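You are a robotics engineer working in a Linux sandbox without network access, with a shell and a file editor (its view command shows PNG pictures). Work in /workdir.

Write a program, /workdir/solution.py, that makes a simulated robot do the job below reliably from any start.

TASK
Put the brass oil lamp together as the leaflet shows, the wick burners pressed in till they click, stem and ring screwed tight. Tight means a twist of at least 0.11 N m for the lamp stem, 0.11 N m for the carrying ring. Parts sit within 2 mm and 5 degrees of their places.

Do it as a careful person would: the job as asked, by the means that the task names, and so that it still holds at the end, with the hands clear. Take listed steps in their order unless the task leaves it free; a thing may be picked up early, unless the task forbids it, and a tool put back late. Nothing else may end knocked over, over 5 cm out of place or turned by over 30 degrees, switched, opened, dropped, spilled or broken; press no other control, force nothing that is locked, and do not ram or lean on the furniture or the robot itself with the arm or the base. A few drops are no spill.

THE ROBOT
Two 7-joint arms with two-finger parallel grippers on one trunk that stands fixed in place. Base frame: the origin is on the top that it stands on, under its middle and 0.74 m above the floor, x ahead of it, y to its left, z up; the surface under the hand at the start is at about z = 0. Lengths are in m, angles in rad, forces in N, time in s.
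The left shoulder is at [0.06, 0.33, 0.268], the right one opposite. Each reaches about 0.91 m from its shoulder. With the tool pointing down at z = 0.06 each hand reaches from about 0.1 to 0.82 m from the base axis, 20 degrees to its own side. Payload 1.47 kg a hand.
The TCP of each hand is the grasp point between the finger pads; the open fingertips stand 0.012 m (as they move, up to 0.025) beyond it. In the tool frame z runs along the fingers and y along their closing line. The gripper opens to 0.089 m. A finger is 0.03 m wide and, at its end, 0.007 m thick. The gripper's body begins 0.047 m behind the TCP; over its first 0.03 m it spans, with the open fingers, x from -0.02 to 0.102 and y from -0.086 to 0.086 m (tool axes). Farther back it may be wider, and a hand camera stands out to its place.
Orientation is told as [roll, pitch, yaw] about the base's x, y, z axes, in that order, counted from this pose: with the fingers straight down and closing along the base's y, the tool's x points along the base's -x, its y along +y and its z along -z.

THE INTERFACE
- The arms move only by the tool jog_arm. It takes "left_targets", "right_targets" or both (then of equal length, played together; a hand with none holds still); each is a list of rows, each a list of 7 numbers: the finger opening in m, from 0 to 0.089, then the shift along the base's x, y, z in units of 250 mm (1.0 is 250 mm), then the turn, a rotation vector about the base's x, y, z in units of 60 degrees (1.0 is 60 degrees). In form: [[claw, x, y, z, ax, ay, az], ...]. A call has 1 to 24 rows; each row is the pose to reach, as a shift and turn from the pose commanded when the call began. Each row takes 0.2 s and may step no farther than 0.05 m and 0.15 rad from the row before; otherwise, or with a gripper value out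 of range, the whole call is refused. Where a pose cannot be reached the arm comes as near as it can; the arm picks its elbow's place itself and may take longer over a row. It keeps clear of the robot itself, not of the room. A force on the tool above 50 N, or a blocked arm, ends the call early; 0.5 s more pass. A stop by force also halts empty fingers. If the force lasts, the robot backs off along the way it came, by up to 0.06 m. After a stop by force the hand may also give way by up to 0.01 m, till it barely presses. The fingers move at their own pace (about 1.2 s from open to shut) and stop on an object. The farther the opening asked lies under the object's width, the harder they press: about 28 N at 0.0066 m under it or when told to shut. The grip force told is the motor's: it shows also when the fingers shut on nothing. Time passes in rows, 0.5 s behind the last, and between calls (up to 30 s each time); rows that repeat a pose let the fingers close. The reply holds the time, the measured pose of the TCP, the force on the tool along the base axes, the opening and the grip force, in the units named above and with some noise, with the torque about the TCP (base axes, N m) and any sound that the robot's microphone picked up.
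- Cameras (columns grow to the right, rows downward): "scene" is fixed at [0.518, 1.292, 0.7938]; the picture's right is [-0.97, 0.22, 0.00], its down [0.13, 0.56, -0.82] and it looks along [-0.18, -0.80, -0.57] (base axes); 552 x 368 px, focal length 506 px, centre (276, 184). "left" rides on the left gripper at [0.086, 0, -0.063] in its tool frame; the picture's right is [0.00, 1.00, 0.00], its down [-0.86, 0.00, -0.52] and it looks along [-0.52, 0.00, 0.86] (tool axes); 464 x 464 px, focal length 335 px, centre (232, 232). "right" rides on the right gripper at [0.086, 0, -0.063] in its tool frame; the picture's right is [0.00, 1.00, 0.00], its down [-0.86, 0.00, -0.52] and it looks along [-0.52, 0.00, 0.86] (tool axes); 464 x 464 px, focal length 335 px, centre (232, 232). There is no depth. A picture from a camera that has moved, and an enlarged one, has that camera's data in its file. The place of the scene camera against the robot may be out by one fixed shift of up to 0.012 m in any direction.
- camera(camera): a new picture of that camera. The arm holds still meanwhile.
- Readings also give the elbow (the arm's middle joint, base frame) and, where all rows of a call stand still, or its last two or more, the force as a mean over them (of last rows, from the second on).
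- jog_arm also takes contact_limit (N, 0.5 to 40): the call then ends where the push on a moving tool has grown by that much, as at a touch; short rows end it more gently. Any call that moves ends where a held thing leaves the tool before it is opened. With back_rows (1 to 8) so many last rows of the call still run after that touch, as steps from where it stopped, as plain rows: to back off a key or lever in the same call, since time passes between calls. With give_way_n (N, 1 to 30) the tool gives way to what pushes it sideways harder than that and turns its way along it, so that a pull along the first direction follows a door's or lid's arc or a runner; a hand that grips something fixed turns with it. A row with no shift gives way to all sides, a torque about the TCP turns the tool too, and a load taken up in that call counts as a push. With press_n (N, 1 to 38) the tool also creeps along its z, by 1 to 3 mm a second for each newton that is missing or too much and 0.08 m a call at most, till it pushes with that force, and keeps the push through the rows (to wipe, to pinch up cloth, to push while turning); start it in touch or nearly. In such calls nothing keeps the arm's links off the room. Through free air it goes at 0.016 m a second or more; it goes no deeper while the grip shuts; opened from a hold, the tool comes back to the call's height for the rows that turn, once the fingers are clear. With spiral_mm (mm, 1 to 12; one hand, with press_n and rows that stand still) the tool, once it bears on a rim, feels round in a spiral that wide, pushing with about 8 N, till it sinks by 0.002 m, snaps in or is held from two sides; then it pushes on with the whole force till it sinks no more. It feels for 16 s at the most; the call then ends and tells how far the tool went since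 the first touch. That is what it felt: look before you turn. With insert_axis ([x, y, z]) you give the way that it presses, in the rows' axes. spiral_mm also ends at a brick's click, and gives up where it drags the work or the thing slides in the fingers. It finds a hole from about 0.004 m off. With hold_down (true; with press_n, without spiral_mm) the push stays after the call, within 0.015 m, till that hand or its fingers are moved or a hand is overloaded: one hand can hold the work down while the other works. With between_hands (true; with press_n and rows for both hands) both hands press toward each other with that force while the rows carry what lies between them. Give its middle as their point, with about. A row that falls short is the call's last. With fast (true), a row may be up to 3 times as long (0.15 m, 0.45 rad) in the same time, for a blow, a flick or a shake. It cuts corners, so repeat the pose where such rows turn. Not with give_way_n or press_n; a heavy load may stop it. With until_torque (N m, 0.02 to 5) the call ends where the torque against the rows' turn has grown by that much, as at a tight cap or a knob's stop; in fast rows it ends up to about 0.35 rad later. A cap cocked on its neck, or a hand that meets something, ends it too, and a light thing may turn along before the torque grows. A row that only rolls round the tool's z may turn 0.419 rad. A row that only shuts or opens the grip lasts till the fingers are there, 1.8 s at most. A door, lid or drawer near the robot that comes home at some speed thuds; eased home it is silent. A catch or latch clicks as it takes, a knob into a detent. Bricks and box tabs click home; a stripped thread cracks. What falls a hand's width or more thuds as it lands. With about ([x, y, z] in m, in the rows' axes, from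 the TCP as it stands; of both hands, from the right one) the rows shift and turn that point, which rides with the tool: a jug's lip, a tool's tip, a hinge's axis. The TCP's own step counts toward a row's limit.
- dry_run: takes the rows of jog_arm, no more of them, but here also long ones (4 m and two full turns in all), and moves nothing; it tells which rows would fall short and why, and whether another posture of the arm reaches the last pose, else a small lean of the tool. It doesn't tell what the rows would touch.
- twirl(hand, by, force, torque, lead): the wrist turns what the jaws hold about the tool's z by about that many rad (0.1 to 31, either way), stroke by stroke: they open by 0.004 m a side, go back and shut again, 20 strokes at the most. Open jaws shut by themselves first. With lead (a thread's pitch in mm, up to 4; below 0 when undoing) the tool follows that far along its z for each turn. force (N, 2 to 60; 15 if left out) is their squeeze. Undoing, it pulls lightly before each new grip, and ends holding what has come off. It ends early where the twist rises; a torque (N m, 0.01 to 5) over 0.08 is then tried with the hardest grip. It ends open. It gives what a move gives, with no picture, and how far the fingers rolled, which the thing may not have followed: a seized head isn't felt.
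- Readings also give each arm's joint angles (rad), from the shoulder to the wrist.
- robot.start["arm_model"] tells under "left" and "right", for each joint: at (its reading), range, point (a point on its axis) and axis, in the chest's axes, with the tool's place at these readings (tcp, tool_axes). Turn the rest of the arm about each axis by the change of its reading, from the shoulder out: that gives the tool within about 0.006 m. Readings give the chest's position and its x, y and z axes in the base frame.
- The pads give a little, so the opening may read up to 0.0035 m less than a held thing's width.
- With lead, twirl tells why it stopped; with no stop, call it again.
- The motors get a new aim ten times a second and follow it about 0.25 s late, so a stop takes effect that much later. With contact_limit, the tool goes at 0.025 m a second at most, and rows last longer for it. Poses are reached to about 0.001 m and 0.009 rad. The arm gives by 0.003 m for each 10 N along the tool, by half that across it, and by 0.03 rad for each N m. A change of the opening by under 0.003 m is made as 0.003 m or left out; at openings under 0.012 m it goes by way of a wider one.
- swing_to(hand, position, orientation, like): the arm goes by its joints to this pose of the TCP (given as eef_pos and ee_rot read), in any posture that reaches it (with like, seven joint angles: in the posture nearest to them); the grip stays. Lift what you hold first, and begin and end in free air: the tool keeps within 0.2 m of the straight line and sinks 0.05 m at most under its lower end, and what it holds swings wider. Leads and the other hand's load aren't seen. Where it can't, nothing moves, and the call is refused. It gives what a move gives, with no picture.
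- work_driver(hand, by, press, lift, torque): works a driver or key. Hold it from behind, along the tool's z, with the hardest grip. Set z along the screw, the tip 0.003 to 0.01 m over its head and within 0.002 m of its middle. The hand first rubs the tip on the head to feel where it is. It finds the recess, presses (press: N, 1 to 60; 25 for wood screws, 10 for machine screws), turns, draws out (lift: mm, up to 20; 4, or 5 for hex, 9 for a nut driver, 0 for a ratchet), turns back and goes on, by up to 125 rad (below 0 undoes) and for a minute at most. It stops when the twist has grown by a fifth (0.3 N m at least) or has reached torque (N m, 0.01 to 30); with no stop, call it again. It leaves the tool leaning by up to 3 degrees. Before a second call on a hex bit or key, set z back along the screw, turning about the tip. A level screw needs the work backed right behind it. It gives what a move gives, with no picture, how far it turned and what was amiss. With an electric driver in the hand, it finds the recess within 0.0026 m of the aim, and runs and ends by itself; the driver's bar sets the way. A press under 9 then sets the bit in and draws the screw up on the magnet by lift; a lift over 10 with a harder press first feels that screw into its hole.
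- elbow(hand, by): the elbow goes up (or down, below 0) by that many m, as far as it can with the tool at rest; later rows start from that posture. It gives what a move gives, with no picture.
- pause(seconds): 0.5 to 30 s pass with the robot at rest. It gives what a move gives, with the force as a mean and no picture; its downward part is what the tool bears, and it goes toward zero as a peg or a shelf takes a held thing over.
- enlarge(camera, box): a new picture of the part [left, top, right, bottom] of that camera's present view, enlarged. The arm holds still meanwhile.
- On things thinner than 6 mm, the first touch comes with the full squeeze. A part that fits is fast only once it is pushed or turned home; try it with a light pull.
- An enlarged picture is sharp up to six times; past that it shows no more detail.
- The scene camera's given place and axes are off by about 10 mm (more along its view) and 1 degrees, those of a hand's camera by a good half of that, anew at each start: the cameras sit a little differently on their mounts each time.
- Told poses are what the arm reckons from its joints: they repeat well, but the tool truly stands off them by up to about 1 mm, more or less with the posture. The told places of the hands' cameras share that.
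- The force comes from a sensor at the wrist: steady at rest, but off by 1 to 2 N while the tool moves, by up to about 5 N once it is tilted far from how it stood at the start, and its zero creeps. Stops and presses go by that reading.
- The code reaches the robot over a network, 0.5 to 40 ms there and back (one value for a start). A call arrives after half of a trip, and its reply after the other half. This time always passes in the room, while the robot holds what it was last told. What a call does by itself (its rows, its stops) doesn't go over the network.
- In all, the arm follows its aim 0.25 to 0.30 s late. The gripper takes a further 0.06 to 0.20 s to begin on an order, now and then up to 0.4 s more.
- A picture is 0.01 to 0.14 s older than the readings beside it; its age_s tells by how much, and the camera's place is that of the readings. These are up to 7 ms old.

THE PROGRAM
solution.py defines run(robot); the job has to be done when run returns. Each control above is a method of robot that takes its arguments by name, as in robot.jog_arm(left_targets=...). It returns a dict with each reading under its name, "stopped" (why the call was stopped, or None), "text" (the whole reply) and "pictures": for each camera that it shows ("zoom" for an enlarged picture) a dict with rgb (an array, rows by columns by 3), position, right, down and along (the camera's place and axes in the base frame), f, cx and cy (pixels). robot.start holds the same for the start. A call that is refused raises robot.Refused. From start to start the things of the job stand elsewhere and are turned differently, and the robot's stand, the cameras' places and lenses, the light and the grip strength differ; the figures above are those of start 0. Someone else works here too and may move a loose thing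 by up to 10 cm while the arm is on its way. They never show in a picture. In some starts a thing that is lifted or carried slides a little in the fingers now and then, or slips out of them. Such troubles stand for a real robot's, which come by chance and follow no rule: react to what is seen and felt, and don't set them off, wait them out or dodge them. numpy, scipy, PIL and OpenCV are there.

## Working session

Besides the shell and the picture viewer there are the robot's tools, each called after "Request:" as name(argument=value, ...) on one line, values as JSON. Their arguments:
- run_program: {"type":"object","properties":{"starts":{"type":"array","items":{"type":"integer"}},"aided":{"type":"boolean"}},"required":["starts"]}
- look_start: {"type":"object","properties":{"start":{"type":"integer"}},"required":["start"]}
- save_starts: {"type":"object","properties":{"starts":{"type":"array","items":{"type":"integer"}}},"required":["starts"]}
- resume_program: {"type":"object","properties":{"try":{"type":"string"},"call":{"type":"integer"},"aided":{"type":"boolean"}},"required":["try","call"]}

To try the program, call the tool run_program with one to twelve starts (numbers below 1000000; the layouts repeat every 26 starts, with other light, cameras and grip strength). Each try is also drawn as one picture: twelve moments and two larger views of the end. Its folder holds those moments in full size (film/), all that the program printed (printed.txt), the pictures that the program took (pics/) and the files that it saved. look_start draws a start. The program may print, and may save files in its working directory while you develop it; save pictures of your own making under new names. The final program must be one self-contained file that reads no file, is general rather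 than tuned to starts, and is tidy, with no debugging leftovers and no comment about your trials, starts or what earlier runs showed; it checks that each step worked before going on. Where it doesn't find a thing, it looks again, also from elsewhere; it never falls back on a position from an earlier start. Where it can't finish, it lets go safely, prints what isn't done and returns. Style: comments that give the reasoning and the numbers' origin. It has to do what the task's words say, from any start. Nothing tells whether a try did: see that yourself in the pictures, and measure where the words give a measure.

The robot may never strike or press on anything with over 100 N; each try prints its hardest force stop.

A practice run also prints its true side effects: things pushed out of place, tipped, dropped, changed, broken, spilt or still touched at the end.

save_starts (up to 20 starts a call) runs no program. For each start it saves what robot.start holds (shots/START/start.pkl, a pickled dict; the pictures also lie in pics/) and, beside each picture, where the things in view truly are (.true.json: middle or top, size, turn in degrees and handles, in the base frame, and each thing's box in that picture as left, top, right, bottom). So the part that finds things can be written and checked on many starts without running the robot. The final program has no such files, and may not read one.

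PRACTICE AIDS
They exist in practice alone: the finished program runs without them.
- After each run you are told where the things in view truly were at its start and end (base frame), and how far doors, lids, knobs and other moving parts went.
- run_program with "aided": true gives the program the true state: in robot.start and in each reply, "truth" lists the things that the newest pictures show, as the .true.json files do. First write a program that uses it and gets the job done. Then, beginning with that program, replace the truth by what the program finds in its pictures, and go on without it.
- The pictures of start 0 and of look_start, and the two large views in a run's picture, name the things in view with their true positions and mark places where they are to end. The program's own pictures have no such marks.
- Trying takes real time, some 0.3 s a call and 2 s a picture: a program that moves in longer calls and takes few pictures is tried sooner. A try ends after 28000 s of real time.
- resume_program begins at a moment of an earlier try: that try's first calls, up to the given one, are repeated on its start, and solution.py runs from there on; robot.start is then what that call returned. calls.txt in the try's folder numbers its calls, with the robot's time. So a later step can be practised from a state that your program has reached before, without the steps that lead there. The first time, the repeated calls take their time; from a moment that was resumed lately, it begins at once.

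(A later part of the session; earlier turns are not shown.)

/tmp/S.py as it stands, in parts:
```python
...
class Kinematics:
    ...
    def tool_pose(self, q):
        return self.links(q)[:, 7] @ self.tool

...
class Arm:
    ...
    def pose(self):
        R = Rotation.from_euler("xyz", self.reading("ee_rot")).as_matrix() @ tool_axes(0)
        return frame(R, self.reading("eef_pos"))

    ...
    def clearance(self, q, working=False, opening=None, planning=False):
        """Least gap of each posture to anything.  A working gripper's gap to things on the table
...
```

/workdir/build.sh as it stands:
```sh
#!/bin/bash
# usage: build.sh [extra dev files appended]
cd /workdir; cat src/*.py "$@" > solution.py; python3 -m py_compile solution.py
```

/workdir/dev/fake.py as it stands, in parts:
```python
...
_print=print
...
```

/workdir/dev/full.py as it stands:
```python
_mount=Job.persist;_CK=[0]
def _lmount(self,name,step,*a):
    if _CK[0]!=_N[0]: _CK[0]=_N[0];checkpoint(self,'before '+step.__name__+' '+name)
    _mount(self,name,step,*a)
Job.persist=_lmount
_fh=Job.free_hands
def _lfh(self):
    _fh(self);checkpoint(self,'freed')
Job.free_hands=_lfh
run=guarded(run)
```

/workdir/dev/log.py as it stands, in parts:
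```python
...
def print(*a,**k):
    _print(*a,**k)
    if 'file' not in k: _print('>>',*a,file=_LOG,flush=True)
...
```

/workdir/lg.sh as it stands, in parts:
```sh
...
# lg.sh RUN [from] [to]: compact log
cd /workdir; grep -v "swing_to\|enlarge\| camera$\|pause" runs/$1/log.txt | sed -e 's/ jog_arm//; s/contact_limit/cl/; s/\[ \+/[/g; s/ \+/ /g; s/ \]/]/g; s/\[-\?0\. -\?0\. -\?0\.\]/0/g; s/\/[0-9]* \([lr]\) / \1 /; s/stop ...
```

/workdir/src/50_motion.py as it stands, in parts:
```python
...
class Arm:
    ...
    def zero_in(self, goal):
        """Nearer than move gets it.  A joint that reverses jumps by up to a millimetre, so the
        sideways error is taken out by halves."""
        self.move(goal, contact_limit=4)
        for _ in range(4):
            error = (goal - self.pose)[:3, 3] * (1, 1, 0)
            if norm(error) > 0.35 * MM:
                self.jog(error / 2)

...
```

```bash
cd /workdir && sed -n 90,130p dev/fake.py; export OMP_NUM_THREADS=1 OPENBLAS_NUM_THREADS=1; cat > /tmp/c.py <<'E'
import sys
src=open('/workdir/dev/fake.py').read()
exec(src.split("if __name__")[0])
_r2=Arm.route
def r3(s,goal,*a,**k):
    try: return _r2(s,goal,*a,**k)
    except NoWay:
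        _print(CUR[0],s.hand,a,k,'from',s.q,s.pose[:3,3],'to',goal,s.kin.tool_pose(goal)[0,:3,3],'cl',s.clearance(np.array([s.q,goal])),'other',s.other.pose[:3,3],s.other.can_make_way);raise
Arm.route=r3
sys.argv=['x','16']
exec('if __name__'+src.split("if __name__")[1])
E
python3 -W ignore /tmp/c.py
```

```text
        w.poses[n]=T
    rng=np.random.default_rng(seed*100+s)
    for n in rng.permutation(list(KIT)) if seed else []:
        others=cKDTree(np.vstack([w.furniture]+[apply(T,KIT[k].sparse) for k,T in w.poses.items() if k!=n])[:,:2])
        for _ in range(30*(n!='stem')*(apply(w.poses[n],KIT[n].corners)[:,2].min()<0.002)):
            T=shifted(turned(w.poses[n],EZ*rng.normal(0,.4),w.poses[n][:3,3]),level(rng.random()*7)*rng.uniform(.04,.1));P=apply(T,KIT[n].sparse)
            if others.query(P[:,:2])[0].min()>0.012 and on_plan(w.top,P).min()>0 and (n!='foot' or min(norm(T[:3,3]-b) for b in w.bases+[0*EZ])>0.14): w.poses[n]=T;break
    for a in job.arms: a.choose_parkings()
    job.scout.survey=lambda:None
    return job
NOTES=[];LOOKS=[]
if __name__=='__main__':
  for arg in [a for a in sys.argv[1:] if a[0]!='-']:
    NOTES.clear();RS[:]=0,0,0;LOOKS.clear();t0=time.time();job=setup(*map(int,arg.split(':')))
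    try: job.assemble();job.stand_clear();r='ok'
    except Trouble as e: r='FAIL'
    except Exception: r='CRASH '+traceback.format_exc()[-600:]
    _print(f"{arg} {r} {time.time()-t0:.0f}s sw{job.arms[0].robot.swings} {RS}",'; '.join(dict.fromkeys(NOTES)) if not V else '',flush=True)
 left () {'rounds': 80} from [ 0.55  0.2   0.2   1.51 -0.04  1.43 -2.4 ] [ 0.46 -0.02  0.33] to [ 2.36  0.8   2.72  2.09 -0.3   1.79  0.42] [0.06 0.59 0.41] cl [0.18 0.13] other [ 0.4  -0.49  0.33] False
 right () {'rounds': 80} from [-1.16 -0.44  0.57  2.09  0.24  1.43  2.48] [ 0.4  -0.49  0.33] to [ 2.36  0.8   2.72  2.09 -0.3   1.79  0.42] [ 0.06 -0.59  0.41] cl [0.18 0.13] other [ 0.46 -0.02  0.33] True
burner 2 left (0.015,) {} from [-0.97 -0.75 -0.33  2.1  -0.23  1.76  0.32] [0.06 0.59 0.41] to [-0.15 -1.47  1.22  1.63  0.65  1.63 -1.99] [-0.01 -0.16  0.3 ] cl [0.13 0.03] other [ 0.2  -0.12  0.2 ] False
burner 2 right (0.015,) {} from [-2.79 -0.75  0.33  2.1   0.23  1.76 -0.31] [-0.09 -0.54  0.41] to [ 0.05 -0.59 -0.32  2.61  0.43  1.66  0.8 ] [ 0.25 -0.26  0.25] cl [0.02 0.04] other [ 0.18 -0.12  0.26] False
burner 2 right (0.015,) {} from [-2.79 -0.75  0.33  2.1   0.23  1.76 -0.31] [-0.09 -0.54  0.41] to [ 0.05 -0.59 -0.32  2.61  0.43  1.66  0.8 ] [ 0.25 -0.26  0.25] cl [0.02 0.04] other [ 0.18 -0.12  0.26] False
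burner 2 right (0.015,) {} from [-2.79 -0.75  0.33  2.1   0.23  1.76 -0.31] [-0.09 -0.54  0.41] to [ 0.61  0.15 -0.04  1.87  0.18  1.92  0.21] [ 0.3  -0.12  0.25] cl [0.02 0.04] other [ 0.18 -0.12  0.26] False
burner 2 right (0.015,) {} from [-2.79 -0.75  0.33  2.1   0.23  1.76 -0.31] [-0.09 -0.54  0.41] to [ 0.61  0.15 -0.04  1.87  0.18  1.92  0.21] [ 0.3  -0.12  0.25] cl [0.02 0.04] other [ 0.18 -0.12  0.26] False
burner 2 right (0.015,) {} from [-2.79 -0.75  0.33  2.1   0.23  1.76 -0.31] [-0.09 -0.54  0.41] to [ 0.06 -0.2   0.52  2.09  0.2   1.78  0.18] [ 0.27 -0.13  0.27] cl [0.02 0.02] other [ 0.18 -0.12  0.26] False
burner 2 right (0.015,) {} from [-2.79 -0.75  0.33  2.1   0.23  1.76 -0.31] [-0.09 -0.54  0.41] to [ 0.06 -0.2   0.52  2.09  0.2   1.78  0.18] [ 0.27 -0.13  0.27] cl [0.02 0.02] other [ 0.18 -0.12  0.26] False
burner 2 right (0.015,) {} from [-2.79 -0.75  0.33  2.1   0.23  1.76 -0.31] [-0.09 -0.54  0.41] to [ 1.37  0.19 -0.66  1.55  0.12  2.    0.  ] [ 0.32 -0.05  0.33] cl [0.02 0.04] other [ 0.18 -0.12  0.26] False
burner 2 right (0.015,) {} from [-2.79 -0.75  0.33  2.1   0.23  1.76 -0.31] [-0.09 -0.54  0.41] to [ 1.37  0.19 -0.66  1.55  0.12  2.    0.  ] [ 0.32 -0.05  0.33] cl [0.02 0.04] other [ 0.18 -0.12  0.26] False
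burner 2 right (0.015,) {} from [-2.79 -0.75  0.33  2.1   0.23  1.76 -0.31] [-0.09 -0.54  0.41] to [-2.86 -1.68 -1.03  1.65 -0.72  2.71  1.24] [ 0.21 -0.05  0.25] cl [0.02 0.02] other [ 0.18 -0.12  0.26] False
burner 2 right (0.015,) {} from [-2.79 -0.75  0.33  2.1   0.23  1.76 -0.31] [-0.09 -0.54  0.41] to [-2.86 -1.68 -1.03  1.65 -0.72  2.71  1.24] [ 0.21 -0.05  0.25] cl [0.02 0.02] other [ 0.18 -0.12  0.26] False
burner 2 right (0.015,) {} from [-2.79 -0.75  0.33  2.1   0.23  1.76 -0.31] [-0.09 -0.54  0.41] to [ 0.76 -0.55 -1.14  2.56  0.3   1.59  0.82] [ 0.26 -0.28  0.21] cl [0.02 0.06] other [ 0.18 -0.12  0.26] False
burner 2 right (0.015,) {} from [-2.79 -0.75  0.33  2.1   0.23  1.76 -0.31] [-0.09 -0.54  0.41] to [ 0.76 -0.55 -1.14  2.56  0.3   1.59  0.82] [ 0.26 -0.28  0.21] cl [0.02 0.06] other [ 0.18 -0.12  0.26] False
16 ok 79s sw159 [9248, 13, 2] !! burner 2: there is no place to look from; burner 3 c6.9 r w14 p0>-90 r0; ring STAGE c5.8 r w11 p-33>-33 r3
```

```bash
cd /workdir && ./build.sh dev/log.py dev/full.py && cp -r src /tmp/src_bak5
```

```text
(no output)
```

Request:
run_program(starts=[157,159,161,163,164,165,166,169,173,175])

```text
start 157: the program ran to its end; ended at 1224 s after 776 calls; force stops 0; side effects: none; picture: runs/043_start157/film.png
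truly, at the start (base frame, m): lamp foot middle [0.17, 0.163, 0.026], turned -2.0 degrees; glazed bead middle [0.094, 0.453, 0.013], turned -83.0 degrees; oil font middle [0.301, -0.076, 0.025], turned -86.0 degrees; font lid middle [0.294, 0.295, 0.015], turned 162.0 degrees; light shield middle [0.276, 0.493, 0.025], turned 53.0 degrees; lamp stem middle [0.21, 0.485, 0.113], turned -90.0 degrees; wick burner middle [0.056, 0.072, 0.007], turned 116.0 degrees; carrying ring middle [0.043, 0.169, 0.006], turned 17.0 degrees; leaflet middle [0.465, 0.278, 0.133], turned -93.0 degrees
truly, at the end (base frame, m): lamp foot middle [0.169, 0.164, 0.026], turned -5.0 degrees; oil font middle [0.169, 0.15, 0.143], turned 0.0 degrees; font lid middle [0.168, 0.164, 0.177], turned 135.0 degrees; light shield middle [0.169, 0.176, 0.216], turned 0.0 degrees; lamp stem middle [0.169, 0.164, 0.143], turned 175.0 degrees; wick burner middle [0.169, 0.109, 0.162], turned -15.0 degrees; wick burner middle [0.216, 0.192, 0.162], turned -20.0 degrees; wick burner middle [0.121, 0.191, 0.162], turned -104.0 degrees; carrying ring middle [0.169, 0.164, 0.265], turned 165.0 degrees
The lamp is assembled.

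start 159: the program ran to its end; ended at 1128 s after 734 calls; force stops 0; side effects: none; picture: runs/043_start159/film.png
truly, at the start (base frame, m): lamp foot middle [0.273, 0.355, 0.026], turned -27.0 degrees; glazed bead middle [0.4, 0.266, 0.016], turned 116.0 degrees; oil font middle [0.27, -0.023, 0.023], turned -23.0 degrees; font lid middle [0.576, 0.56, 0.015], turned 46.0 degrees; light shield middle [0.474, 0.376, 0.033], turned -7.0 degrees; lamp stem middle [0.562, 0.407, 0.113], turned -135.0 degrees; wick burner middle [0.282, 0.14, 0.007], turned -111.0 degrees; wick burner middle [0.167, 0.199, 0.007], turned 101.0 degrees; wick burner middle [0.223, 0.208, 0.007], turned -80.0 degrees; carrying ring middle [0.046, 0.115, 0.006], turned 14.0 degrees; leaflet middle [0.61, 0.098, 0.133], turned -134.0 degrees
truly, at the end (base frame, m): lamp foot middle [0.273, 0.355, 0.026], turned -28.0 degrees; glazed bead middle [0.273, 0.355, 0.102], turned 171.0 degrees; oil font middle [0.281, 0.367, 0.143], turned 150.0 degrees; font lid middle [0.274, 0.355, 0.177], turned 57.0 degrees; light shield middle [0.267, 0.345, 0.216], turned 150.0 degrees; lamp stem middle [0.273, 0.355, 0.143], turned -153.0 degrees; wick burner middle [0.301, 0.403, 0.162], turned -30.0 degrees; wick burner middle [0.301, 0.308, 0.162], turned -45.0 degrees; wick burner middle [0.219, 0.355, 0.162], turned -98.0 degrees; carrying ring middle [0.273, 0.355, 0.265], turned -152.0 degrees
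shield: the light shield did not go in
The lamp is assembled.

start 161: the program ran to its end; ended at 1290 s after 837 calls; force stops 0; side effects: none; picture: runs/043_start161/film.png
truly, at the start (base frame, m): lamp foot middle [0.24, 0.185, 0.026], turned -95.0 degrees; glazed bead middle [0.269, 0.599, 0.016], turned 131.0 degrees; oil font middle [0.13, -0.14, 0.025], turned 95.0 degrees; font lid middle [0.398, 0.408, 0.015], turned -124.0 degrees; light shield middle [0.096, 0.135, 0.02], turned 174.0 degrees; lamp stem middle [0.26, 0.485, 0.113], turned -90.0 degrees; wick burner middle [0.109, 0.075, 0.007], turned 121.0 degrees; wick burner middle [0.347, 0.156, 0.007], turned 178.0 degrees; wick burner middle [0.379, -0.184, 0.007], turned 2.0 degrees; carrying ring middle [0.273, -0.076, 0.022], turned 70.0 degrees; leaflet middle [0.487, 0.098, 0.133], turned -90.0 degrees
truly, at the end (base frame, m): lamp foot middle [0.241, 0.187, 0.026], turned -99.0 degrees; oil font middle [0.239, 0.174, 0.143], turned -8.0 degrees; font lid middle [0.241, 0.187, 0.177], turned 177.0 degrees; light shield middle [0.243, 0.199, 0.216], turned -8.0 degrees; lamp stem middle [0.241, 0.187, 0.143], turned -123.0 degrees; wick burner middle [0.292, 0.208, 0.162], turned 37.0 degrees; wick burner middle [0.197, 0.221, 0.162], turned 68.0 degrees; wick burner middle [0.233, 0.133, 0.162], turned -86.0 degrees; carrying ring middle [0.241, 0.187, 0.265], turned 152.0 degrees
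burner 2: the fingers closed to 4 mm on the wick burner
The lamp is assembled.

start 163: the program ran to its end; ended at 1205 s after 773 calls; force stops 0; side effects: none; picture: runs/043_start163/film.png
truly, at the start (base frame, m): lamp foot middle [0.228, 0.225, 0.026], turned -136.0 degrees; glazed bead middle [0.373, 0.234, 0.016], turned -35.0 degrees; oil font middle [0.328, 0.012, 0.041], turned -146.0 degrees; font lid middle [0.089, 0.498, 0.015], turned -174.0 degrees; light shield middle [0.502, 0.516, 0.02], turned -95.0 degrees; lamp stem middle [0.31, 0.485, 0.113], turned -90.0 degrees; wick burner middle [0.372, -0.219, 0.007], turned 3.0 degrees; leaflet middle [0.558, 0.224, 0.133], turned -89.0 degrees
truly, at the end (base frame, m): lamp foot middle [0.228, 0.226, 0.026], turned -146.0 degrees; glazed bead middle [0.228, 0.226, 0.102], turned 153.0 degrees; oil font middle [0.217, 0.234, 0.143], turned -124.0 degrees; font lid middle [0.228, 0.226, 0.177], turned 72.0 degrees; light shield middle [0.218, 0.221, 0.216], turned 116.0 degrees; lamp stem middle [0.228, 0.226, 0.143], turned -130.0 degrees; wick burner middle [0.183, 0.257, 0.162], turned -113.0 degrees; wick burner middle [0.224, 0.171, 0.162], turned -36.0 degrees; wick burner middle [0.278, 0.25, 0.162], turned -58.0 degrees; carrying ring middle [0.228, 0.226, 0.265], turned -138.0 degrees
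bead: the glazed bead did not go in
burner 1: there is no place to look from
The lamp is assembled.

start 164: the program ran to its end; ended at 1288 s after 838 calls; force stops 0; side effects: none; picture: runs/043_start164/film.png
truly, at the start (base frame, m): lamp foot middle [0.354, -0.035, 0.026], turned 144.0 degrees; glazed bead middle [0.161, 0.009, 0.016], turned -73.0 degrees; oil font middle [0.415, -0.351, 0.025], turned 1.0 degrees; font lid middle [0.207, 0.076, 0.02], turned 70.0 degrees; light shield middle [0.14, -0.071, 0.02], turned 100.0 degrees; lamp stem middle [0.31, 0.185, 0.113], turned -90.0 degrees; wick burner middle [0.26, -0.513, 0.007], turned 15.0 degrees; wick burner middle [0.142, -0.137, 0.007], turned -63.0 degrees; wick burner middle [0.118, -0.194, 0.007], turned 157.0 degrees; carrying ring middle [0.42, -0.223, 0.006], turned 12.0 degrees; leaflet middle [0.591, -0.083, 0.133], turned -88.0 degrees
truly, at the end (base frame, m): lamp foot middle [0.354, -0.035, 0.026], turned 144.0 degrees; glazed bead middle [0.354, -0.035, 0.102], turned -44.0 degrees; oil font middle [0.36, -0.047, 0.143], turned 28.0 degrees; font lid middle [0.354, -0.035, 0.177], turned 5.0 degrees; light shield middle [0.366, -0.036, 0.216], turned -92.0 degrees; lamp stem middle [0.354, -0.035, 0.143], turned -102.0 degrees; wick burner middle [0.383, 0.012, 0.162], turned 165.0 degrees; wick burner middle [0.299, -0.033, 0.162], turned -154.0 degrees; wick burner middle [0.38, -0.083, 0.162], turned 162.0 degrees; carrying ring middle [0.354, -0.035, 0.265], turned 44.0 degrees
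shield: the light shield slipped out of the fingers
shield: the right arm was stopped: stopped (left hand): the held thing left the tool; the commanded pose is now the measured one
ring: the carrying ring did not go in
The lamp is assembled.

start 165: the program ran to its end; ended at 1294 s after 816 calls; force stops 0; side effects: none; picture: runs/043_start165/film.png
truly, at the start (base frame, m): lamp foot middle [0.239, 0.251, 0.026], turned 17.0 degrees; glazed bead middle [0.464, 0.408, 0.016], turned -152.0 degrees; oil font middle [0.409, -0.078, 0.025], turned 8.0 degrees; font lid middle [0.223, 0.53, 0.021], turned -126.0 degrees; light shield middle [0.233, 0.571, 0.025], turned -180.0 degrees; lamp stem middle [0.31, 0.485, 0.113], turned -90.0 degrees; wick burner middle [0.186, 0.122, 0.007], turned 132.0 degrees; wick burner middle [0.109, -0.034, 0.007], turned -62.0 degrees; wick burner middle [0.346, -0.212, 0.007], turned 148.0 degrees; carrying ring middle [0.31, 0.09, 0.006], turned -174.0 degrees; leaflet middle [0.597, 0.158, 0.133], turned -92.0 degrees
truly, at the end (base frame, m): lamp foot middle [0.238, 0.251, 0.026], turned 17.0 degrees; oil font middle [0.226, 0.256, 0.143], turned -113.0 degrees; font lid middle [0.238, 0.251, 0.177], turned -68.0 degrees; light shield middle [0.229, 0.244, 0.216], turned 126.0 degrees; lamp stem middle [0.238, 0.251, 0.143], turned -125.0 degrees; wick burner middle [0.188, 0.273, 0.162], turned -97.0 degrees; wick burner middle [0.245, 0.196, 0.162], turned -39.0 degrees; wick burner middle [0.283, 0.284, 0.162], turned -44.0 degrees; carrying ring middle [0.238, 0.251, 0.265], turned -144.0 degrees
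The lamp is assembled.

start 166: the program ran to its end; ended at 1258 s after 823 calls; force stops 0; side effects: none; picture: runs/043_start166/film.png
truly, at the start (base frame, m): lamp foot middle [0.355, -0.075, 0.026], turned 38.0 degrees; glazed bead middle [0.196, 0.298, 0.016], turned 34.0 degrees; oil font middle [0.402, -0.294, 0.025], turned 125.0 degrees; font lid middle [0.157, -0.122, 0.015], turned 94.0 degrees; light shield middle [0.103, 0.082, 0.02], turned 59.0 degrees; lamp stem middle [0.31, 0.185, 0.113], turned -90.0 degrees; wick burner middle [0.39, -0.442, 0.007], turned -131.0 degrees; wick burner middle [0.043, -0.139, 0.007], turned 93.0 degrees; wick burner middle [0.163, -0.2, 0.007], turned -81.0 degrees; leaflet middle [0.593, -0.035, 0.133], turned -91.0 degrees
truly, at the end (base frame, m): lamp foot middle [0.354, -0.074, 0.026], turned 37.0 degrees; glazed bead middle [0.354, -0.074, 0.102], turned 23.0 degrees; oil font middle [0.355, -0.06, 0.143], turned 174.0 degrees; font lid middle [0.354, -0.074, 0.177], turned 127.0 degrees; light shield middle [0.353, -0.086, 0.216], turned 176.0 degrees; lamp stem middle [0.354, -0.074, 0.143], turned 48.0 degrees; wick burner middle [0.304, -0.096, 0.162], turned -52.0 degrees; wick burner middle [0.399, -0.106, 0.162], turned 58.0 degrees; wick burner middle [0.36, -0.019, 0.162], turned 75.0 degrees; carrying ring middle [0.354, -0.074, 0.265], turned -105.0 degrees
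stem: the left arm was stopped: stopped in row 1 (left hand): the force on the tool changed by as much as was asked; the commanded pose now lies on the row's line, as far along as the tool got
bead: the glazed bead is no longer where it was
burner 3: the left arm cannot go there
The lamp is assembled.

start 169: the program ran to its end; ended at 1072 s after 725 calls; force stops 0; side effects: none; picture: runs/043_start169/film.png
truly, at the start (base frame, m): lamp foot middle [0.216, 0.241, 0.026], turned 20.0 degrees; glazed bead middle [0.476, 0.424, 0.016], turned 81.0 degrees; oil font middle [0.397, 0.066, 0.025], turned -64.0 degrees; font lid middle [0.424, 0.248, 0.015], turned 68.0 degrees; light shield middle [0.328, 0.434, 0.033], turned -15.0 degrees; lamp stem middle [0.31, 0.535, 0.113], turned -90.0 degrees; wick burner middle [0.404, 0.177, 0.007], turned 131.0 degrees; wick burner middle [0.352, 0.244, 0.007], turned 121.0 degrees; wick burner middle [0.154, 0.097, 0.007], turned -74.0 degrees; carrying ring middle [0.178, -0.112, 0.006], turned -49.0 degrees; leaflet middle [0.608, 0.384, 0.133], turned -90.0 degrees
truly, at the end (base frame, m): lamp foot middle [0.216, 0.241, 0.026], turned 19.0 degrees; oil font middle [0.219, 0.227, 0.143], turned 12.0 degrees; font lid middle [0.216, 0.241, 0.177], turned 21.0 degrees; light shield middle [0.227, 0.237, 0.216], turned -110.0 degrees; lamp stem middle [0.216, 0.241, 0.143], turned 113.0 degrees; wick burner middle [0.258, 0.277, 0.162], turned 27.0 degrees; wick burner middle [0.227, 0.187, 0.162], turned -51.0 degrees; wick burner middle [0.164, 0.258, 0.162], turned -108.0 degrees; carrying ring middle [0.216, 0.241, 0.265], turned 146.0 degrees
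The lamp is assembled.

start 173: the program ran to its end; ended at 1352 s after 857 calls; force stops 0; side effects: none; picture: runs/043_start173/film.png
truly, at the start (base frame, m): lamp foot middle [0.285, 0.318, 0.026], turned 103.0 degrees; glazed bead middle [0.567, 0.34, 0.016], turned -107.0 degrees; oil font middle [0.251, 0.046, 0.041], turned 39.0 degrees; font lid middle [0.418, 0.205, 0.015], turned 63.0 degrees; light shield middle [0.487, 0.227, 0.02], turned 89.0 degrees; lamp stem middle [0.562, 0.407, 0.113], turned -135.0 degrees; wick burner middle [0.227, 0.196, 0.007], turned 26.0 degrees; wick burner middle [0.344, -0.145, 0.007], turned 66.0 degrees; wick burner middle [0.103, -0.099, 0.007], turned 85.0 degrees; carrying ring middle [0.122, -0.005, 0.022], turned 128.0 degrees; leaflet middle [0.576, 0.059, 0.133], turned -135.0 degrees
truly, at the end (base frame, m): lamp foot middle [0.378, 0.301, 0.026], turned 101.0 degrees; oil font middle [0.373, 0.287, 0.143], turned -21.0 degrees; font lid middle [0.378, 0.301, 0.177], turned -179.0 degrees; light shield middle [0.382, 0.311, 0.216], turned -22.0 degrees; lamp stem middle [0.378, 0.301, 0.143], turned 5.0 degrees; wick burner middle [0.359, 0.249, 0.162], turned -83.0 degrees; wick burner middle [0.432, 0.309, 0.162], turned 67.0 degrees; wick burner middle [0.343, 0.343, 0.162], turned 38.0 degrees; carrying ring middle [0.378, 0.301, 0.265], turned -139.0 degrees
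stem: the lamp is not where it was
ring: the carrying ring slipped out of the fingers
The lamp is assembled.

start 175: the program ran to its end; ended at 1200 s after 821 calls; force stops 0; side effects: none; picture: runs/043_start175/film.png
truly, at the start (base frame, m): lamp foot middle [0.373, 0.239, 0.026], turned 68.0 degrees; glazed bead middle [0.487, 0.181, 0.016], turned 76.0 degrees; oil font middle [0.298, 0.054, 0.027], turned -128.0 degrees; font lid middle [0.354, 0.42, 0.015], turned -51.0 degrees; light shield middle [0.472, 0.491, 0.02], turned -136.0 degrees; lamp stem middle [0.562, 0.407, 0.113], turned -135.0 degrees; wick burner middle [0.284, -0.088, 0.007], turned -88.0 degrees; wick burner middle [0.31, 0.367, 0.007], turned 85.0 degrees; wick burner middle [0.03, 0.171, 0.007], turned 120.0 degrees; carrying ring middle [0.213, 0.148, 0.017], turned -172.0 degrees; leaflet middle [0.602, 0.025, 0.133], turned -139.0 degrees
truly, at the end (base frame, m): lamp foot middle [0.373, 0.24, 0.026], turned 68.0 degrees; glazed bead middle [0.373, 0.239, 0.102], turned -86.0 degrees; oil font middle [0.362, 0.248, 0.143], turned -127.0 degrees; font lid middle [0.373, 0.239, 0.177], turned -115.0 degrees; light shield middle [0.362, 0.235, 0.216], turned 112.0 degrees; lamp stem middle [0.373, 0.24, 0.143], turned -148.0 degrees; wick burner middle [0.366, 0.185, 0.162], turned -107.0 degrees; wick burner middle [0.423, 0.261, 0.162], turned 97.0 degrees; wick burner middle [0.329, 0.273, 0.162], turned -152.0 degrees; carrying ring middle [0.373, 0.24, 0.265], turned -67.0 degrees
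font: the right arm was stopped: stopped (right hand): the held thing left the tool; the commanded pose is now the measured one
ring: the carrying ring did not go in
ring: the carrying ring did not go in
The lamp is assembled.
```

```bash
cd /workdir; for r in 159 163 164 175; do echo "== $r"; grep -n "did not go in" runs/043_start$r/log.txt; done; n=$(grep -n "did not go in" runs/043_start175/log.txt | head -1 | cut -d: -f1); sed -n "$((n-42)),$((n+2))p" runs/043_start175/log.txt | sed -e 's/ jog_arm//; s/contact_limit/cl/; s/\[ \+/[/g; s/ \+/ /g; s/ \]/]/g; s/\[-\?0\. -\?0\. -\?0\.\]/0/g; s/\/[0-9]* \([lr]\) / \1 /; s/stopped in row \([0-9]*\) ([a-z]* hand): /STOP\1 /; s/:: first_good//; s/ M \[[^]]*\]//; s/; the comm.*//' | cut -c1-150
```

```text
== 159
669:>> shield: the light shield did not go in
== 163
265:>> bead: the glazed bead did not go in
== 164
861:>> ring: the carrying ring did not go in
== 175
763:>> ring: the carrying ring did not go in
807:>> ring: the carrying ring did not go in
#617 t913 l swing_to -> [228.8 139.2 161.2] F [0.2 0.7 -1.8] w15.6/23N dq0.02
618 l swing_to REFUSED the left arm refused swing_to: it found no way there; nothing moved [-0.874 -0.1194 0.6559 2.9457 -1.9783 -1.038 0.4421] [-0.86
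#618 t914 l swing_to -> [226.4 138.7 158.9] F [0. 1.3 -1.4] w15.6/23N dq0.01
619 l swing_to REFUSED the left arm refused swing_to: it found no way there; nothing moved [-0.874 -0.1194 0.6559 2.9457 -1.9783 -1.038 0.4421] [-0.85
#619 t917 l swing_to -> [260.3 11.2 364.3] F [-0.3 1.1 -0.9] w15.2/23N dq0.01
620 l swing_to REFUSED the left arm refused swing_to: it found no way there; nothing moved [0.1171 -0.6908 0.3039 2.4177 -0.687 0.348 0.7912] [0.047 -
620 l swing_to REFUSED the left arm refused swing_to: it found no way there; nothing moved [0.0821 -0.8194 0.3289 2.5638 -1.189 -0.189 0.8486] [0.047 
#620 t918 l swing_to -> [334.6 12.6 434.1] F [-0.7 0.9 -0.1] w15.2/23N dq0.04
#621 t919 l swing_to -> [400.7 43.5 483.7] F [-0.6 1.4 -0.2] w15.2/23N dq0.00
#622 t920 l swing_to -> [481.7 137. 488.] F [-0.7 0.6 0.] w15.2/23N dq0.02
#623 t922 l swing_to -> [354.8 110.1 346.2] F [0. 0.4 -1.] w15.2/23N dq0.01
#624 t924 l swing_to -> [374.3 253.7 310.5] F [0.4 0.6 -1.3] w15.2/23N dq0.01
#625 t925 l swing_to -> [366.6 261.4 288.8] F [-0.5 1.5 -1.3] w15.2/23N dq0.04
#626 t926 l 1x w0.006 [-0.4 0.4 -17.3] [-0.1 0. -0.1] cl=6 -> [366. 261.7 272.3] F [-0.1 1. -1.5] w15.2/24N
#627 l enlarge
#628 t929 r swing_to -> [285.8 208.4 399.8] F [0.2 0.1 0.5] w20.3/0N dq0.13
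#629 r enlarge
  F52 lamp stem q0.71 [26 3] [374.3 235.3 40.] lean0.0 yaw-72.3 moved [2. -4. 0.] 0 [0s]
  F53 carrying ring q1.00 [83 178] [372.7 239.5 264.6] lean0.7 yaw30.2 moved [0.4 0.2 -0.2] [0.3 -0.4 0.3] [0s]
 :: measure [372.4 238.6 264.8] lean0.5 yaw30.2 lamp [374.6 233.9 40.] lean0.0 yaw-72.3 [0s]
#630 t931 l 1x w0.006 [2.3 -4.8 -10.] [-0.3 0.4 -0.1] cl=4 -> [367.9 257.2 262.] F [-0.3 1.3 -0.9] w15.2/23N
#632 t931 l 1x w0.006 [0.4 -0.1 -6.6] [0.2 -0.1 0.] cl=4 -> [368. 257.4 255.8] F [-0.3 1.3 -1.1] w15.2/23N
#633 t932 l 1x w0.006 [0.2 -0.1 -0.] 0 -> [368.1 257.5 256.] F [-0.5 1.3 -1.1] w15.2/23N
#634 t933 l 1x w0.006 [0.1 -0.2 -0.] 0 -> [369.2 256.6 255.9] F [-0.1 1. -1.1] w15.2/23N
#635 t934 l 1x w0.006 [-0.4 0.3 -0.] 0 -> [368. 257.4 255.6] F [-0.2 1.1 -1.6] w15.2/23N
#636 t934 l 1x w0.006 [0.2 -0.1 -0.] 0 -> [368.1 257.4 255.5] F [-0.2 1.3 -1.7] w15.2/23N
#637 t936 l 13x w0.006 [-0. -0. -12.1] 0 cl=3 -> [368.4 257.2 254.1] F [0.3 1.5 0.1] w15.2/23N STOP4 CONTACT
#638 t936 l 1x w0.006 [-0.1 -0.1 2.5] [0.2 -0. 0.] cl=4 -> [368.5 256.9 255.8] F [-0.3 1.2 -1.3] w15.2/23N
#639 t938 l 13x w0.006 [-0. -0. -12.4] 0 cl=3 -> [368.7 257.3 254.1] F [-0.5 1.8 -0.2] w15.2/23N STOP6 CONTACT
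#640 t939 l 1x w0.006 [-0.1 0.6 2.5] [-0.3 -0.1 0.] cl=4 -> [368.4 257.2 256.3] F [0. 1.5 -1.2] w15.2/23N
#641 t940 l 1x w0.006 [0.1 0.3 0.] 0 -> [368.4 258.1 256.7] F [-0.5 1.1 -1.5] w15.2/23N
#642 t941 l 14x w0.006 [-0. -0. -13.3] 0 cl=3 -> [368.3 258.6 253.9] F [-0.1 1.7 0.] w15.2/24N STOP6 CONTACT
#643 t942 l 1x w0.006 [-0.7 -1.3 2.5] [0.2 -0.1 0.] cl=4 -> [367.6 257. 255.8] F [-0.3 1.1 -1.3] w15.2/23N
#644 t944 l 13x w0.006 [-0. -0. -12.4] 0 cl=3 -> [368.2 256.5 253.8] F [-1. 1.2 -0.1] w15.2/23N STOP6 CONTACT
#645 t944 l 1x w0.006 [-0.1 -0.2 2.5] [0.2 -0.1 0.] cl=4 -> [368.1 256.1 255.9] F [0. 1.3 -1.1] w15.2/23N
#646 t946 l 13x w0.006 [-0. -0. -12.5] 0 cl=3 -> [368.3 256.4 254.2] F [0. 1.7 -0.3] w15.2/23N STOP4 CONTACT
#647 t946 l 1x w0.006 [0.8 0.5 2.5] [-0.4 0.4 0.] cl=4 -> [368.8 257.2 256.3] F [0.2 1.3 -1.4] w15.2/23N
#648 t947 l 1x w0.006 [0.2 -0.2 0.] 0 -> [368.8 257.2 256.3] F [0.1 1.5 -1.] w15.2/23N
#649 t948 l 1x w0.006 [0.2 -0.2 0.] 0 -> [368.7 256.2 255.9] F [0.1 0.9 -1.1] w15.2/23N
#650 t949 l 1x w0.006 [0.2 0.3 0.] 0 -> [368.7 256.3 256.] F [0.3 1. -1.] w15.2/23N
#651 t949 l 1x w0.006 [0.2 0.3 0.] 0 -> [369.8 257.5 256.1] F [-0.5 1.3 -1.4] w15.2/24N
#652 t951 l 13x w0.006 [-0. -0. -12.7] 0 cl=3 -> [369.5 257.2 253.9] F [-0.7 1.4 -0.5] w15.2/23N STOP5 CONTACT
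>> ring: the carrying ring did not go in
#653 t952 l 4x w0.006 [0. 0. 40.] 0 -> [369.2 256.7 293.9] F [-0.2 0.8 -1.2] w15.2/23N
CHECKPOINT freed 653
```

```bash
cd /workdir && for r in 159 163 164 175; do echo "== $r"; grep -E "first_good|:: measure|did not go in" runs/043_start$r/log.txt | grep -B3 -A5 "did not go in" | sed 's/  :: first_good//; s/\[ \+/[/g; s/ \+/ /g' | cut -c1-130; done; sed -n '/^class Fit/,$p' src/60_picture.py | sed '/^def resting_poses/,$d'
```

```text
== 159
 F50 lamp stem q1.00 [33 60] [272.7 356.1 41.3] lean0.0 yaw162.0 moved [-0.7 1. 1.3] [0. 0. -0.] [0s]
 F51 light shield q0.79 [45 92] [274.3 358.2 263.1] lean1.0 yaw33.4 moved [1.2 2.8 0.1] [7.8 7.9 1.9] [1s]
 :: measure [274.4 357.8 261.5] lean0.8 yaw33.5 lamp [272.6 356.2 40. ] lean0.0 yaw162.0 [1s]
>> shield: the light shield did not go in
 F52 lamp stem q0.99 [32 60] [273.5 354.8 41.2] lean0.0 yaw162.0 moved [0.8 -1.5 1.2] [0. -0. 0.] [0s]
 F53 light shield q1.00 [32 178] [275.4 358. 266.7] lean0.3 yaw149.4 moved [3.1 1.4 2.8] [0.2 -0.7 -1.9] [0s]
 :: measure [275.4 357.3 264.3] lean0.3 yaw149.5 lamp [273. 354.3 40. ] lean0.0 yaw162.0 [1s]
 F54 font lid q0.95 [117 121] [272.9 355.8 163.1] lean0.0 yaw-66.7 moved [-0.1 1.6 1.1] [-0. 0. -0.] [0s]
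 F55 light shield q0.99 [207 178] [273. 355.7 192.8] lean1.5 yaw151.3 moved [-1. 0.9 2.2] [1.3 -0.8 -0.1] [0s]
== 163
 F8 lamp stem q1.00 [76 94] [228.4 226.7 40.5] lean0.0 yaw-55.9 moved [0.3 -0.2 0.5] [0. 0. 0.] [0s]
 F9 glazed bead q0.91 [169 101] [228.9 229.8 263.8] lean2.5 yaw89.8 moved [0.8 2.5 -0.2] [2.3 -0.2 0.2] [0s]
 :: measure [228.7 230.7 263.2] lean2.3 yaw89.3 lamp [228.5 228. 40. ] lean0.0 yaw-55.9 [0s]
>> bead: the glazed bead did not go in
 F10 lamp stem q1.00 [74 93] [228.5 226.2 40.5] lean0.0 yaw-55.9 moved [-0.1 -1.8 0.5] [-0. -0. -0.] [0s]
 F11 glazed bead q0.81 [159 54] [229.5 225.2 264.7] lean2.6 yaw100.7 moved [0.5 -1.2 0.6] [9. 2.5 -3.9] [0s]
 :: measure [229. 225.6 263.8] lean1.7 yaw102.5 lamp [228.2 226.9 40. ] lean0.0 yaw-55.9 [1s]
 F12 lamp stem q0.98 [121 120] [228.2 226.6 39.9] lean0.1 yaw-55.9 moved [0. -0.4 -0.1] [0.1 0. -0. ] [0s]
 F13 glazed bead q0.95 [178 184] [228. 226.5 86. ] lean0.1 yaw105.0 moved [-0.2 -0.7 0.7] [-0.4 0.2 2.5] [0s]
== 164
 F50 lamp stem q0.68 [25 1] [353.6 -34.5 40. ] lean0.0 yaw-1.4 moved [-0.8 -0.4 0. ] [0. -0. -0.] [0s]
 F51 carrying ring q0.99 [76 237] [356. -36.1 264.9] lean0.3 yaw60.5 moved [0.9 -1.2 0.8] [-0.3 -0.2 0.3] [0s]
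 :: measure [356.6 -35.7 264.9] lean0.3 yaw60.4 lamp [351.6 -33.4 40. ] lean0.0 yaw-1.4 [1s]
>> ring: the carrying ring did not go in
 F52 lamp stem q1.00 [28] [355.8 -36.1 40. ] lean0.0 yaw-1.4 moved [4.2 -2.6 -0. ] [-0. 0. -0.] [0s]
 F53 carrying ring q0.97 [81 179] [350.4 -34.5 263.4] lean0.3 yaw45.0 moved [-0.8 -0.5 -0.5] [-0.2 0. -0.2] [0s]
 :: measure [351.3 -34.1 263.4] lean0.3 yaw45.0 lamp [355.1 -35.5 40. ] lean0.0 yaw-1.4 [0s]
 F54 font lid q0.96 [96 170] [354.5 -34.9 162.9] lean0.0 yaw121.6 moved [-0.6 0.6 0.9] [0. -0. -0.] [0s]
 F55 carrying ring q1.00 [246 292] [354.8 -35.2 239.2] lean0.5 yaw45.0 moved [-0.1 0.8 0.1] [-0.4 0.4 0. ] [0s]
== 175
 F52 lamp stem q0.71 [26 3] [374.3 235.3 40. ] lean0.0 yaw-72.3 moved [2. -4. 0.] [-0. -0. -0.] [0s]
 F53 carrying ring q1.00 [83 178] [372.7 239.5 264.6] lean0.7 yaw30.2 moved [0.4 0.2 -0.2] [0.3 -0.4 0.3] [0s]
 :: measure [372.4 238.6 264.8] lean0.5 yaw30.2 lamp [374.6 233.9 40. ] lean0.0 yaw-72.3 [0s]
>> ring: the carrying ring did not go in
 F54 lamp stem q0.89 [37 26] [372.8 239.4 42.4] lean0.0 yaw-72.3 moved [-1.9 5.5 2.4] [0. 0. 0.] [0s]
 F55 carrying ring q0.97 [76 236] [375.2 233.9 264.5] lean0.3 yaw-119.6 moved [0.5 -0.1 0.3] [0.3 -0.2 0.7] [0s]
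 :: measure [374.2 234.1 261.7] lean0.2 yaw-119.7 lamp [371.4 240.5 40. ] lean0.0 yaw-72.3 [0s]
 F56 lamp stem q0.75 [29 4] [368.1 243.7 39.7] lean0.0 yaw-72.3 moved [-3.4 3.2 -0.3] [-0. -0. 0.] [0s]
 F57 carrying ring q0.98 [78 219] [371.9 241. 267.1] lean0.4 yaw-119.6 moved [1. -0.8 2.9] [0.4 -0.1 0.1] [0s]
 :: measure [370.9 241.2 267.4] lean0.3 yaw-119.6 lamp [372.9 238.7 40. ] lean0.0 yaw-72.3 [0s]
>> ring: the carrying ring did not go in
 F58 lamp stem q0.96 [28 24] [373.6 239.5 41. ] lean0.0 yaw-72.3 moved [0.7 0.8 1. ] [-0. 0. -0.] [0s]
 F59 carrying ring q0.96 [77 268] [373.7 239.4 263.5] lean0.6 yaw-59.5 moved [0.2 0.5 -0.2] [0.2 -0.4 0.6] [0s]
 :: measure [374. 238.8 262.3] lean0.7 yaw-59.5 lamp [372.9 239.2 40. ] lean0.0 yaw-72.3 [0s]
 F60 font lid q0.94 [89 152] [372.6 239.8 163.2] lean0.0 yaw91.3 moved [-0.3 0.6 1.2] [0. -0. -0.] [0s]
 F61 carrying ring q0.97 [246 245] [372.5 240.7 239.1] lean0.4 yaw-59.1 moved [0.5 1.9 -0.2] [0.3 -0.3 0.4] [0s]
class Fit:
    """A model whose pose is being fitted, among other pieces that stay where they are.
    quality is the share of its outline that lies on edges, support the number of such points in each
    picture; spread is how uncertain the pivot's place is against that of the last model fitted with it."""

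    def __init__(self, pieces, pose, stiffness, others=(), pivot=None):
        self.pieces, self.pose, self.stiffness, self.others = pieces, pose, stiffness, others
        self.pivot = np.vstack([points for _, points in pieces]).mean(0) if pivot is None else pivot
        self.moved, self.quality, self.support, self.spread = np.zeros(6), 0.0, {}, np.inf


def refine(fits, pictures, reaches=(6, 5, 4, 3, 2, 1.4, 1, 0.7), calibrate=False, anchor=None):
    """Gauss-Newton on all outlines in all pictures, with edges sought within shrinking reaches (mm).
    Each picture may shift by the arm's error, except the anchor: the poses then come out as the arm
    in that posture reckons them.  With calibrate, the cameras' mounts are unknowns too."""
    mounts = 6 * len(fits)
    size = mounts + 12 + 4 * len(pictures)
    slips = np.zeros((len(pictures), 4))        # each picture's shift, and by how many pixels blur swells things
    arms = {p.arm.hand: p.arm for p in pictures}
    for reach in np.array(reaches) * MM:
        H, g = np.zeros((size, size)), np.zeros(size)

        def prior(at, stiffness, value):
            H[at:at + len(value), at:at + len(value)] += stiffness
            g[at:at + len(value)] -= stiffness @ value

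        for i, hand in enumerate(HANDS):
            if calibrate and hand in arms:
                prior(mounts + 6 * i, MOUNT_PRIOR, arms[hand].mount)
            else:
                prior(mounts + 6 * i, 1e16 * np.eye(6), np.zeros(6))
        for j, slip in enumerate(slips):
            spread = np.array([1e-6 if pictures[j] is anchor else ARM_ERROR] * 3 + [0.3])
            prior(mounts + 12 + 4 * j, np.diag(spread ** -2.0), slip)
        for i, fit in enumerate(fits):
            prior(6 * i, fit.stiffness, fit.moved)
            pivot = apply(fit.pose, fit.pivot)
            fit.support, count = {}, 0
            for j, picture in enumerate(pictures):
                if not picture.sees(apply(fit.pose, np.vstack([p[::6] for _, p in fit.pieces]))).any():
                    continue
                points, out, offset, plain = picture.edges(fit.pieces, shifted(fit.pose, slips[j, :3]), reach, fit.others)
                if len(points) < 12:
                    continue
                C = picture.camera
                pixel = norm(pivot - C[:3, 3]) / picture.f
                offset -= pixel * slips[j, 3]
                fit.support[picture] = np.sum((plain > 0.3) & (np.abs(offset) < max(0.6 * MM, pixel)))
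                count += len(points)
                J = np.c_[out, np.cross(points - pivot, out),
                          -out @ C[:3, :3], -np.cross(points - C[:3, 3], out) @ C[:3, :3], out, np.full(len(out), pixel)]
                # Neighbouring points err alike, so a picture counts as 40 of them at most.
                weight = (plain / (1 + (offset / max(reach / 2.5, 0.7 * pixel)) ** 2) ** 2
                          * min(1, 40 / len(points)) / max(0.12 * MM, 0.3 * pixel) ** 2)
                m, s = mounts + 6 * HANDS.index(picture.arm.hand), mounts + 12 + 4 * j
                at = np.r_[6 * i:6 * i + 6, m:m + 6, s:s + 4]
                H[np.ix_(at, at)] += J.T @ (J * weight[:, None])
                g[at] += J.T @ (weight * offset)
            fit.quality = sum(fit.support.values()) / max(count, 1)
        step = np.linalg.solve(H, g)
        for i, fit in enumerate(fits):
            d = step[6 * i:6 * i + 6]
            fit.pose = shifted(turned(fit.pose, d[3:], apply(fit.pose, fit.pivot)), d[:3])
            fit.moved = fit.moved + d
        for i, hand in enumerate(HANDS):
            if calibrate and hand in arms:
                arms[hand].mount = arms[hand].mount + step[mounts + 6 * i:mounts + 6 * i + 6]
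        slips += step[mounts + 12:].reshape(-1, 4)
    for i, fit in enumerate(fits[:-1]):
        apart = np.eye(3, size, 6 * i) - np.eye(3, size, mounts - 6)
        fit.spread = np.sqrt(np.linalg.eigvalsh(apart[:2] @ np.linalg.solve(H, apart[:2].T)).max())
    return fits[0]


def any_way_up(shape):
    """Directions all round the part, some 20 degrees apart, leaving out those that look alike."""
    ups = []
    for polar in np.arange(0, 181, 20 if shape.fold else 15) * DEG:
        count = max(1, round(16 * np.sin(polar) / shape.fold)) if shape.fold else 1
        for around in np.arange(count) * 2 * np.pi / (count * max(shape.fold, 1)):
            ups.append(np.sin(polar) * level(around - np.pi / 2) + np.cos(polar) * EZ)
    return ups
```

```bash
cd /workdir && ./build.sh && cp solution.py /tmp/S.py && cat dev/showfit.py dev/edges.py; python3 dev/showfit.py 043_start175 52 56; cp /tmp/m.png /tmp/m1.png; python3 dev/showfit.py 043_start163 9;  cp /tmp/m.png /tmp/m2.png; python3 dev/showfit.py 043_start159 51; python3 -c "
from PIL import Image
ims=[Image.open('/tmp/%s.png'%n) for n in('m1','m2','m')];print([i.size for i in ims])
W=max(ims[0].size[0],ims[1].size[0]+ims[2].size[0]);im=Image.new('RGB',(W,ims[0].size[1]+ims[1].size[1]));im.paste(ims[0]);im.paste(ims[1].crop((0,0,ims[0].size[0]//2,ims[1].size[1])),(0,ims[0].size[1]));im.paste(ims[2],(ims[0].size[0]//2,ims[0].size[1]));im.crop((0,0,ims[0].size[0],im.size[1])).save('/tmp/m.png')"
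```

```text
# showfit.py RUN F1 F2 ... : overlays of logged fits
exec(open('/workdir/dev/off.py').read())
from PIL import Image
d='/workdir/runs/'+sys.argv[1];F=pickle.load(open(d+'/fits.pkl','rb'));rows=[]
for k in sys.argv[2:]:
    f=F[int(k)];P,_=loadraw(d,lambda r:r['n'] in f['pics']);sh=[s for s in KIT.values() if s.name==f['name']][0]
    rows+=[overlay(p,sh.pieces,f['pose'],300,1.6) for p in P]
n=min(4,len(rows));rows+=[rows[0]*0]*(-len(rows)%n)
Image.fromarray(np.vstack([np.hstack(rows[i:i+n]) for i in range(0,len(rows),n)])).save('/tmp/m.png')
# edges.py RUN F [reach mm]: colour maps + found edges at the first guess, and the fit from it
exec(open('/workdir/dev/off.py').read())
from PIL import Image
d='/workdir/runs/'+sys.argv[1];F=pickle.load(open(d+'/fits.pkl','rb'));f=F[int(sys.argv[2])]
reach=float(sys.argv[3])*MM if len(sys.argv)>3 else 6*MM
P,_=loadraw(d,lambda r:r['n'] in f['pics']);sh=[s for s in KIT.values() if s.name==f['name']][0]
fit=refine([Fit(sh.pieces,f['guess'],f['stiffness'],f['others'])],P);print(fit.quality,list(fit.support.values()),fit.pose[:3,3]*1e3,fit.moved*[1e3,1e3,1e3,57,57,57])
rows=[[],[]];size=300
for p in P:
    T=f['guess'];uv=p.project(apply(T,sh.corners))[0].clip(0,464);m=(uv.max(0)+uv.min(0))/2;s=size/max((uv.max(0)-uv.min(0)).max()*1.6,10)
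    col=sh.pieces[0][0];img=np.dstack([p.maps[col],p.maps['pale'],p.rgb.mean(2)*0.5+(p.cover<1)*60])
    im=cv2.warpAffine(img.astype('f4'),np.array([[s,0,size/2-m[0]*s],[0,s,size/2-m[1]*s]]),(size,size)).clip(0,255).astype('u1')
    pts,out,off,pl=p.edges(sh.pieces,T,reach,f['others'])
    for a,b,w in zip(p.project(pts)[0],p.project(pts+out*off[:,None])[0],pl):
        cv2.circle(im,tuple(((a-m)*s+size/2).astype(int)),1,(0,255,255),-1)
        if w>0.05: cv2.circle(im,tuple(((b-m)*s+size/2).astype(int)),1,(255,255,int(255*w)),-1)
    rows[0].append(im);rows[1].append(overlay(p,sh.pieces,fit.pose,size,1.6))
Image.fromarray(np.vstack([np.hstack(r) for r in rows])).save('/tmp/m.png')
[(1200, 300), (600, 300), (600, 300)]
```

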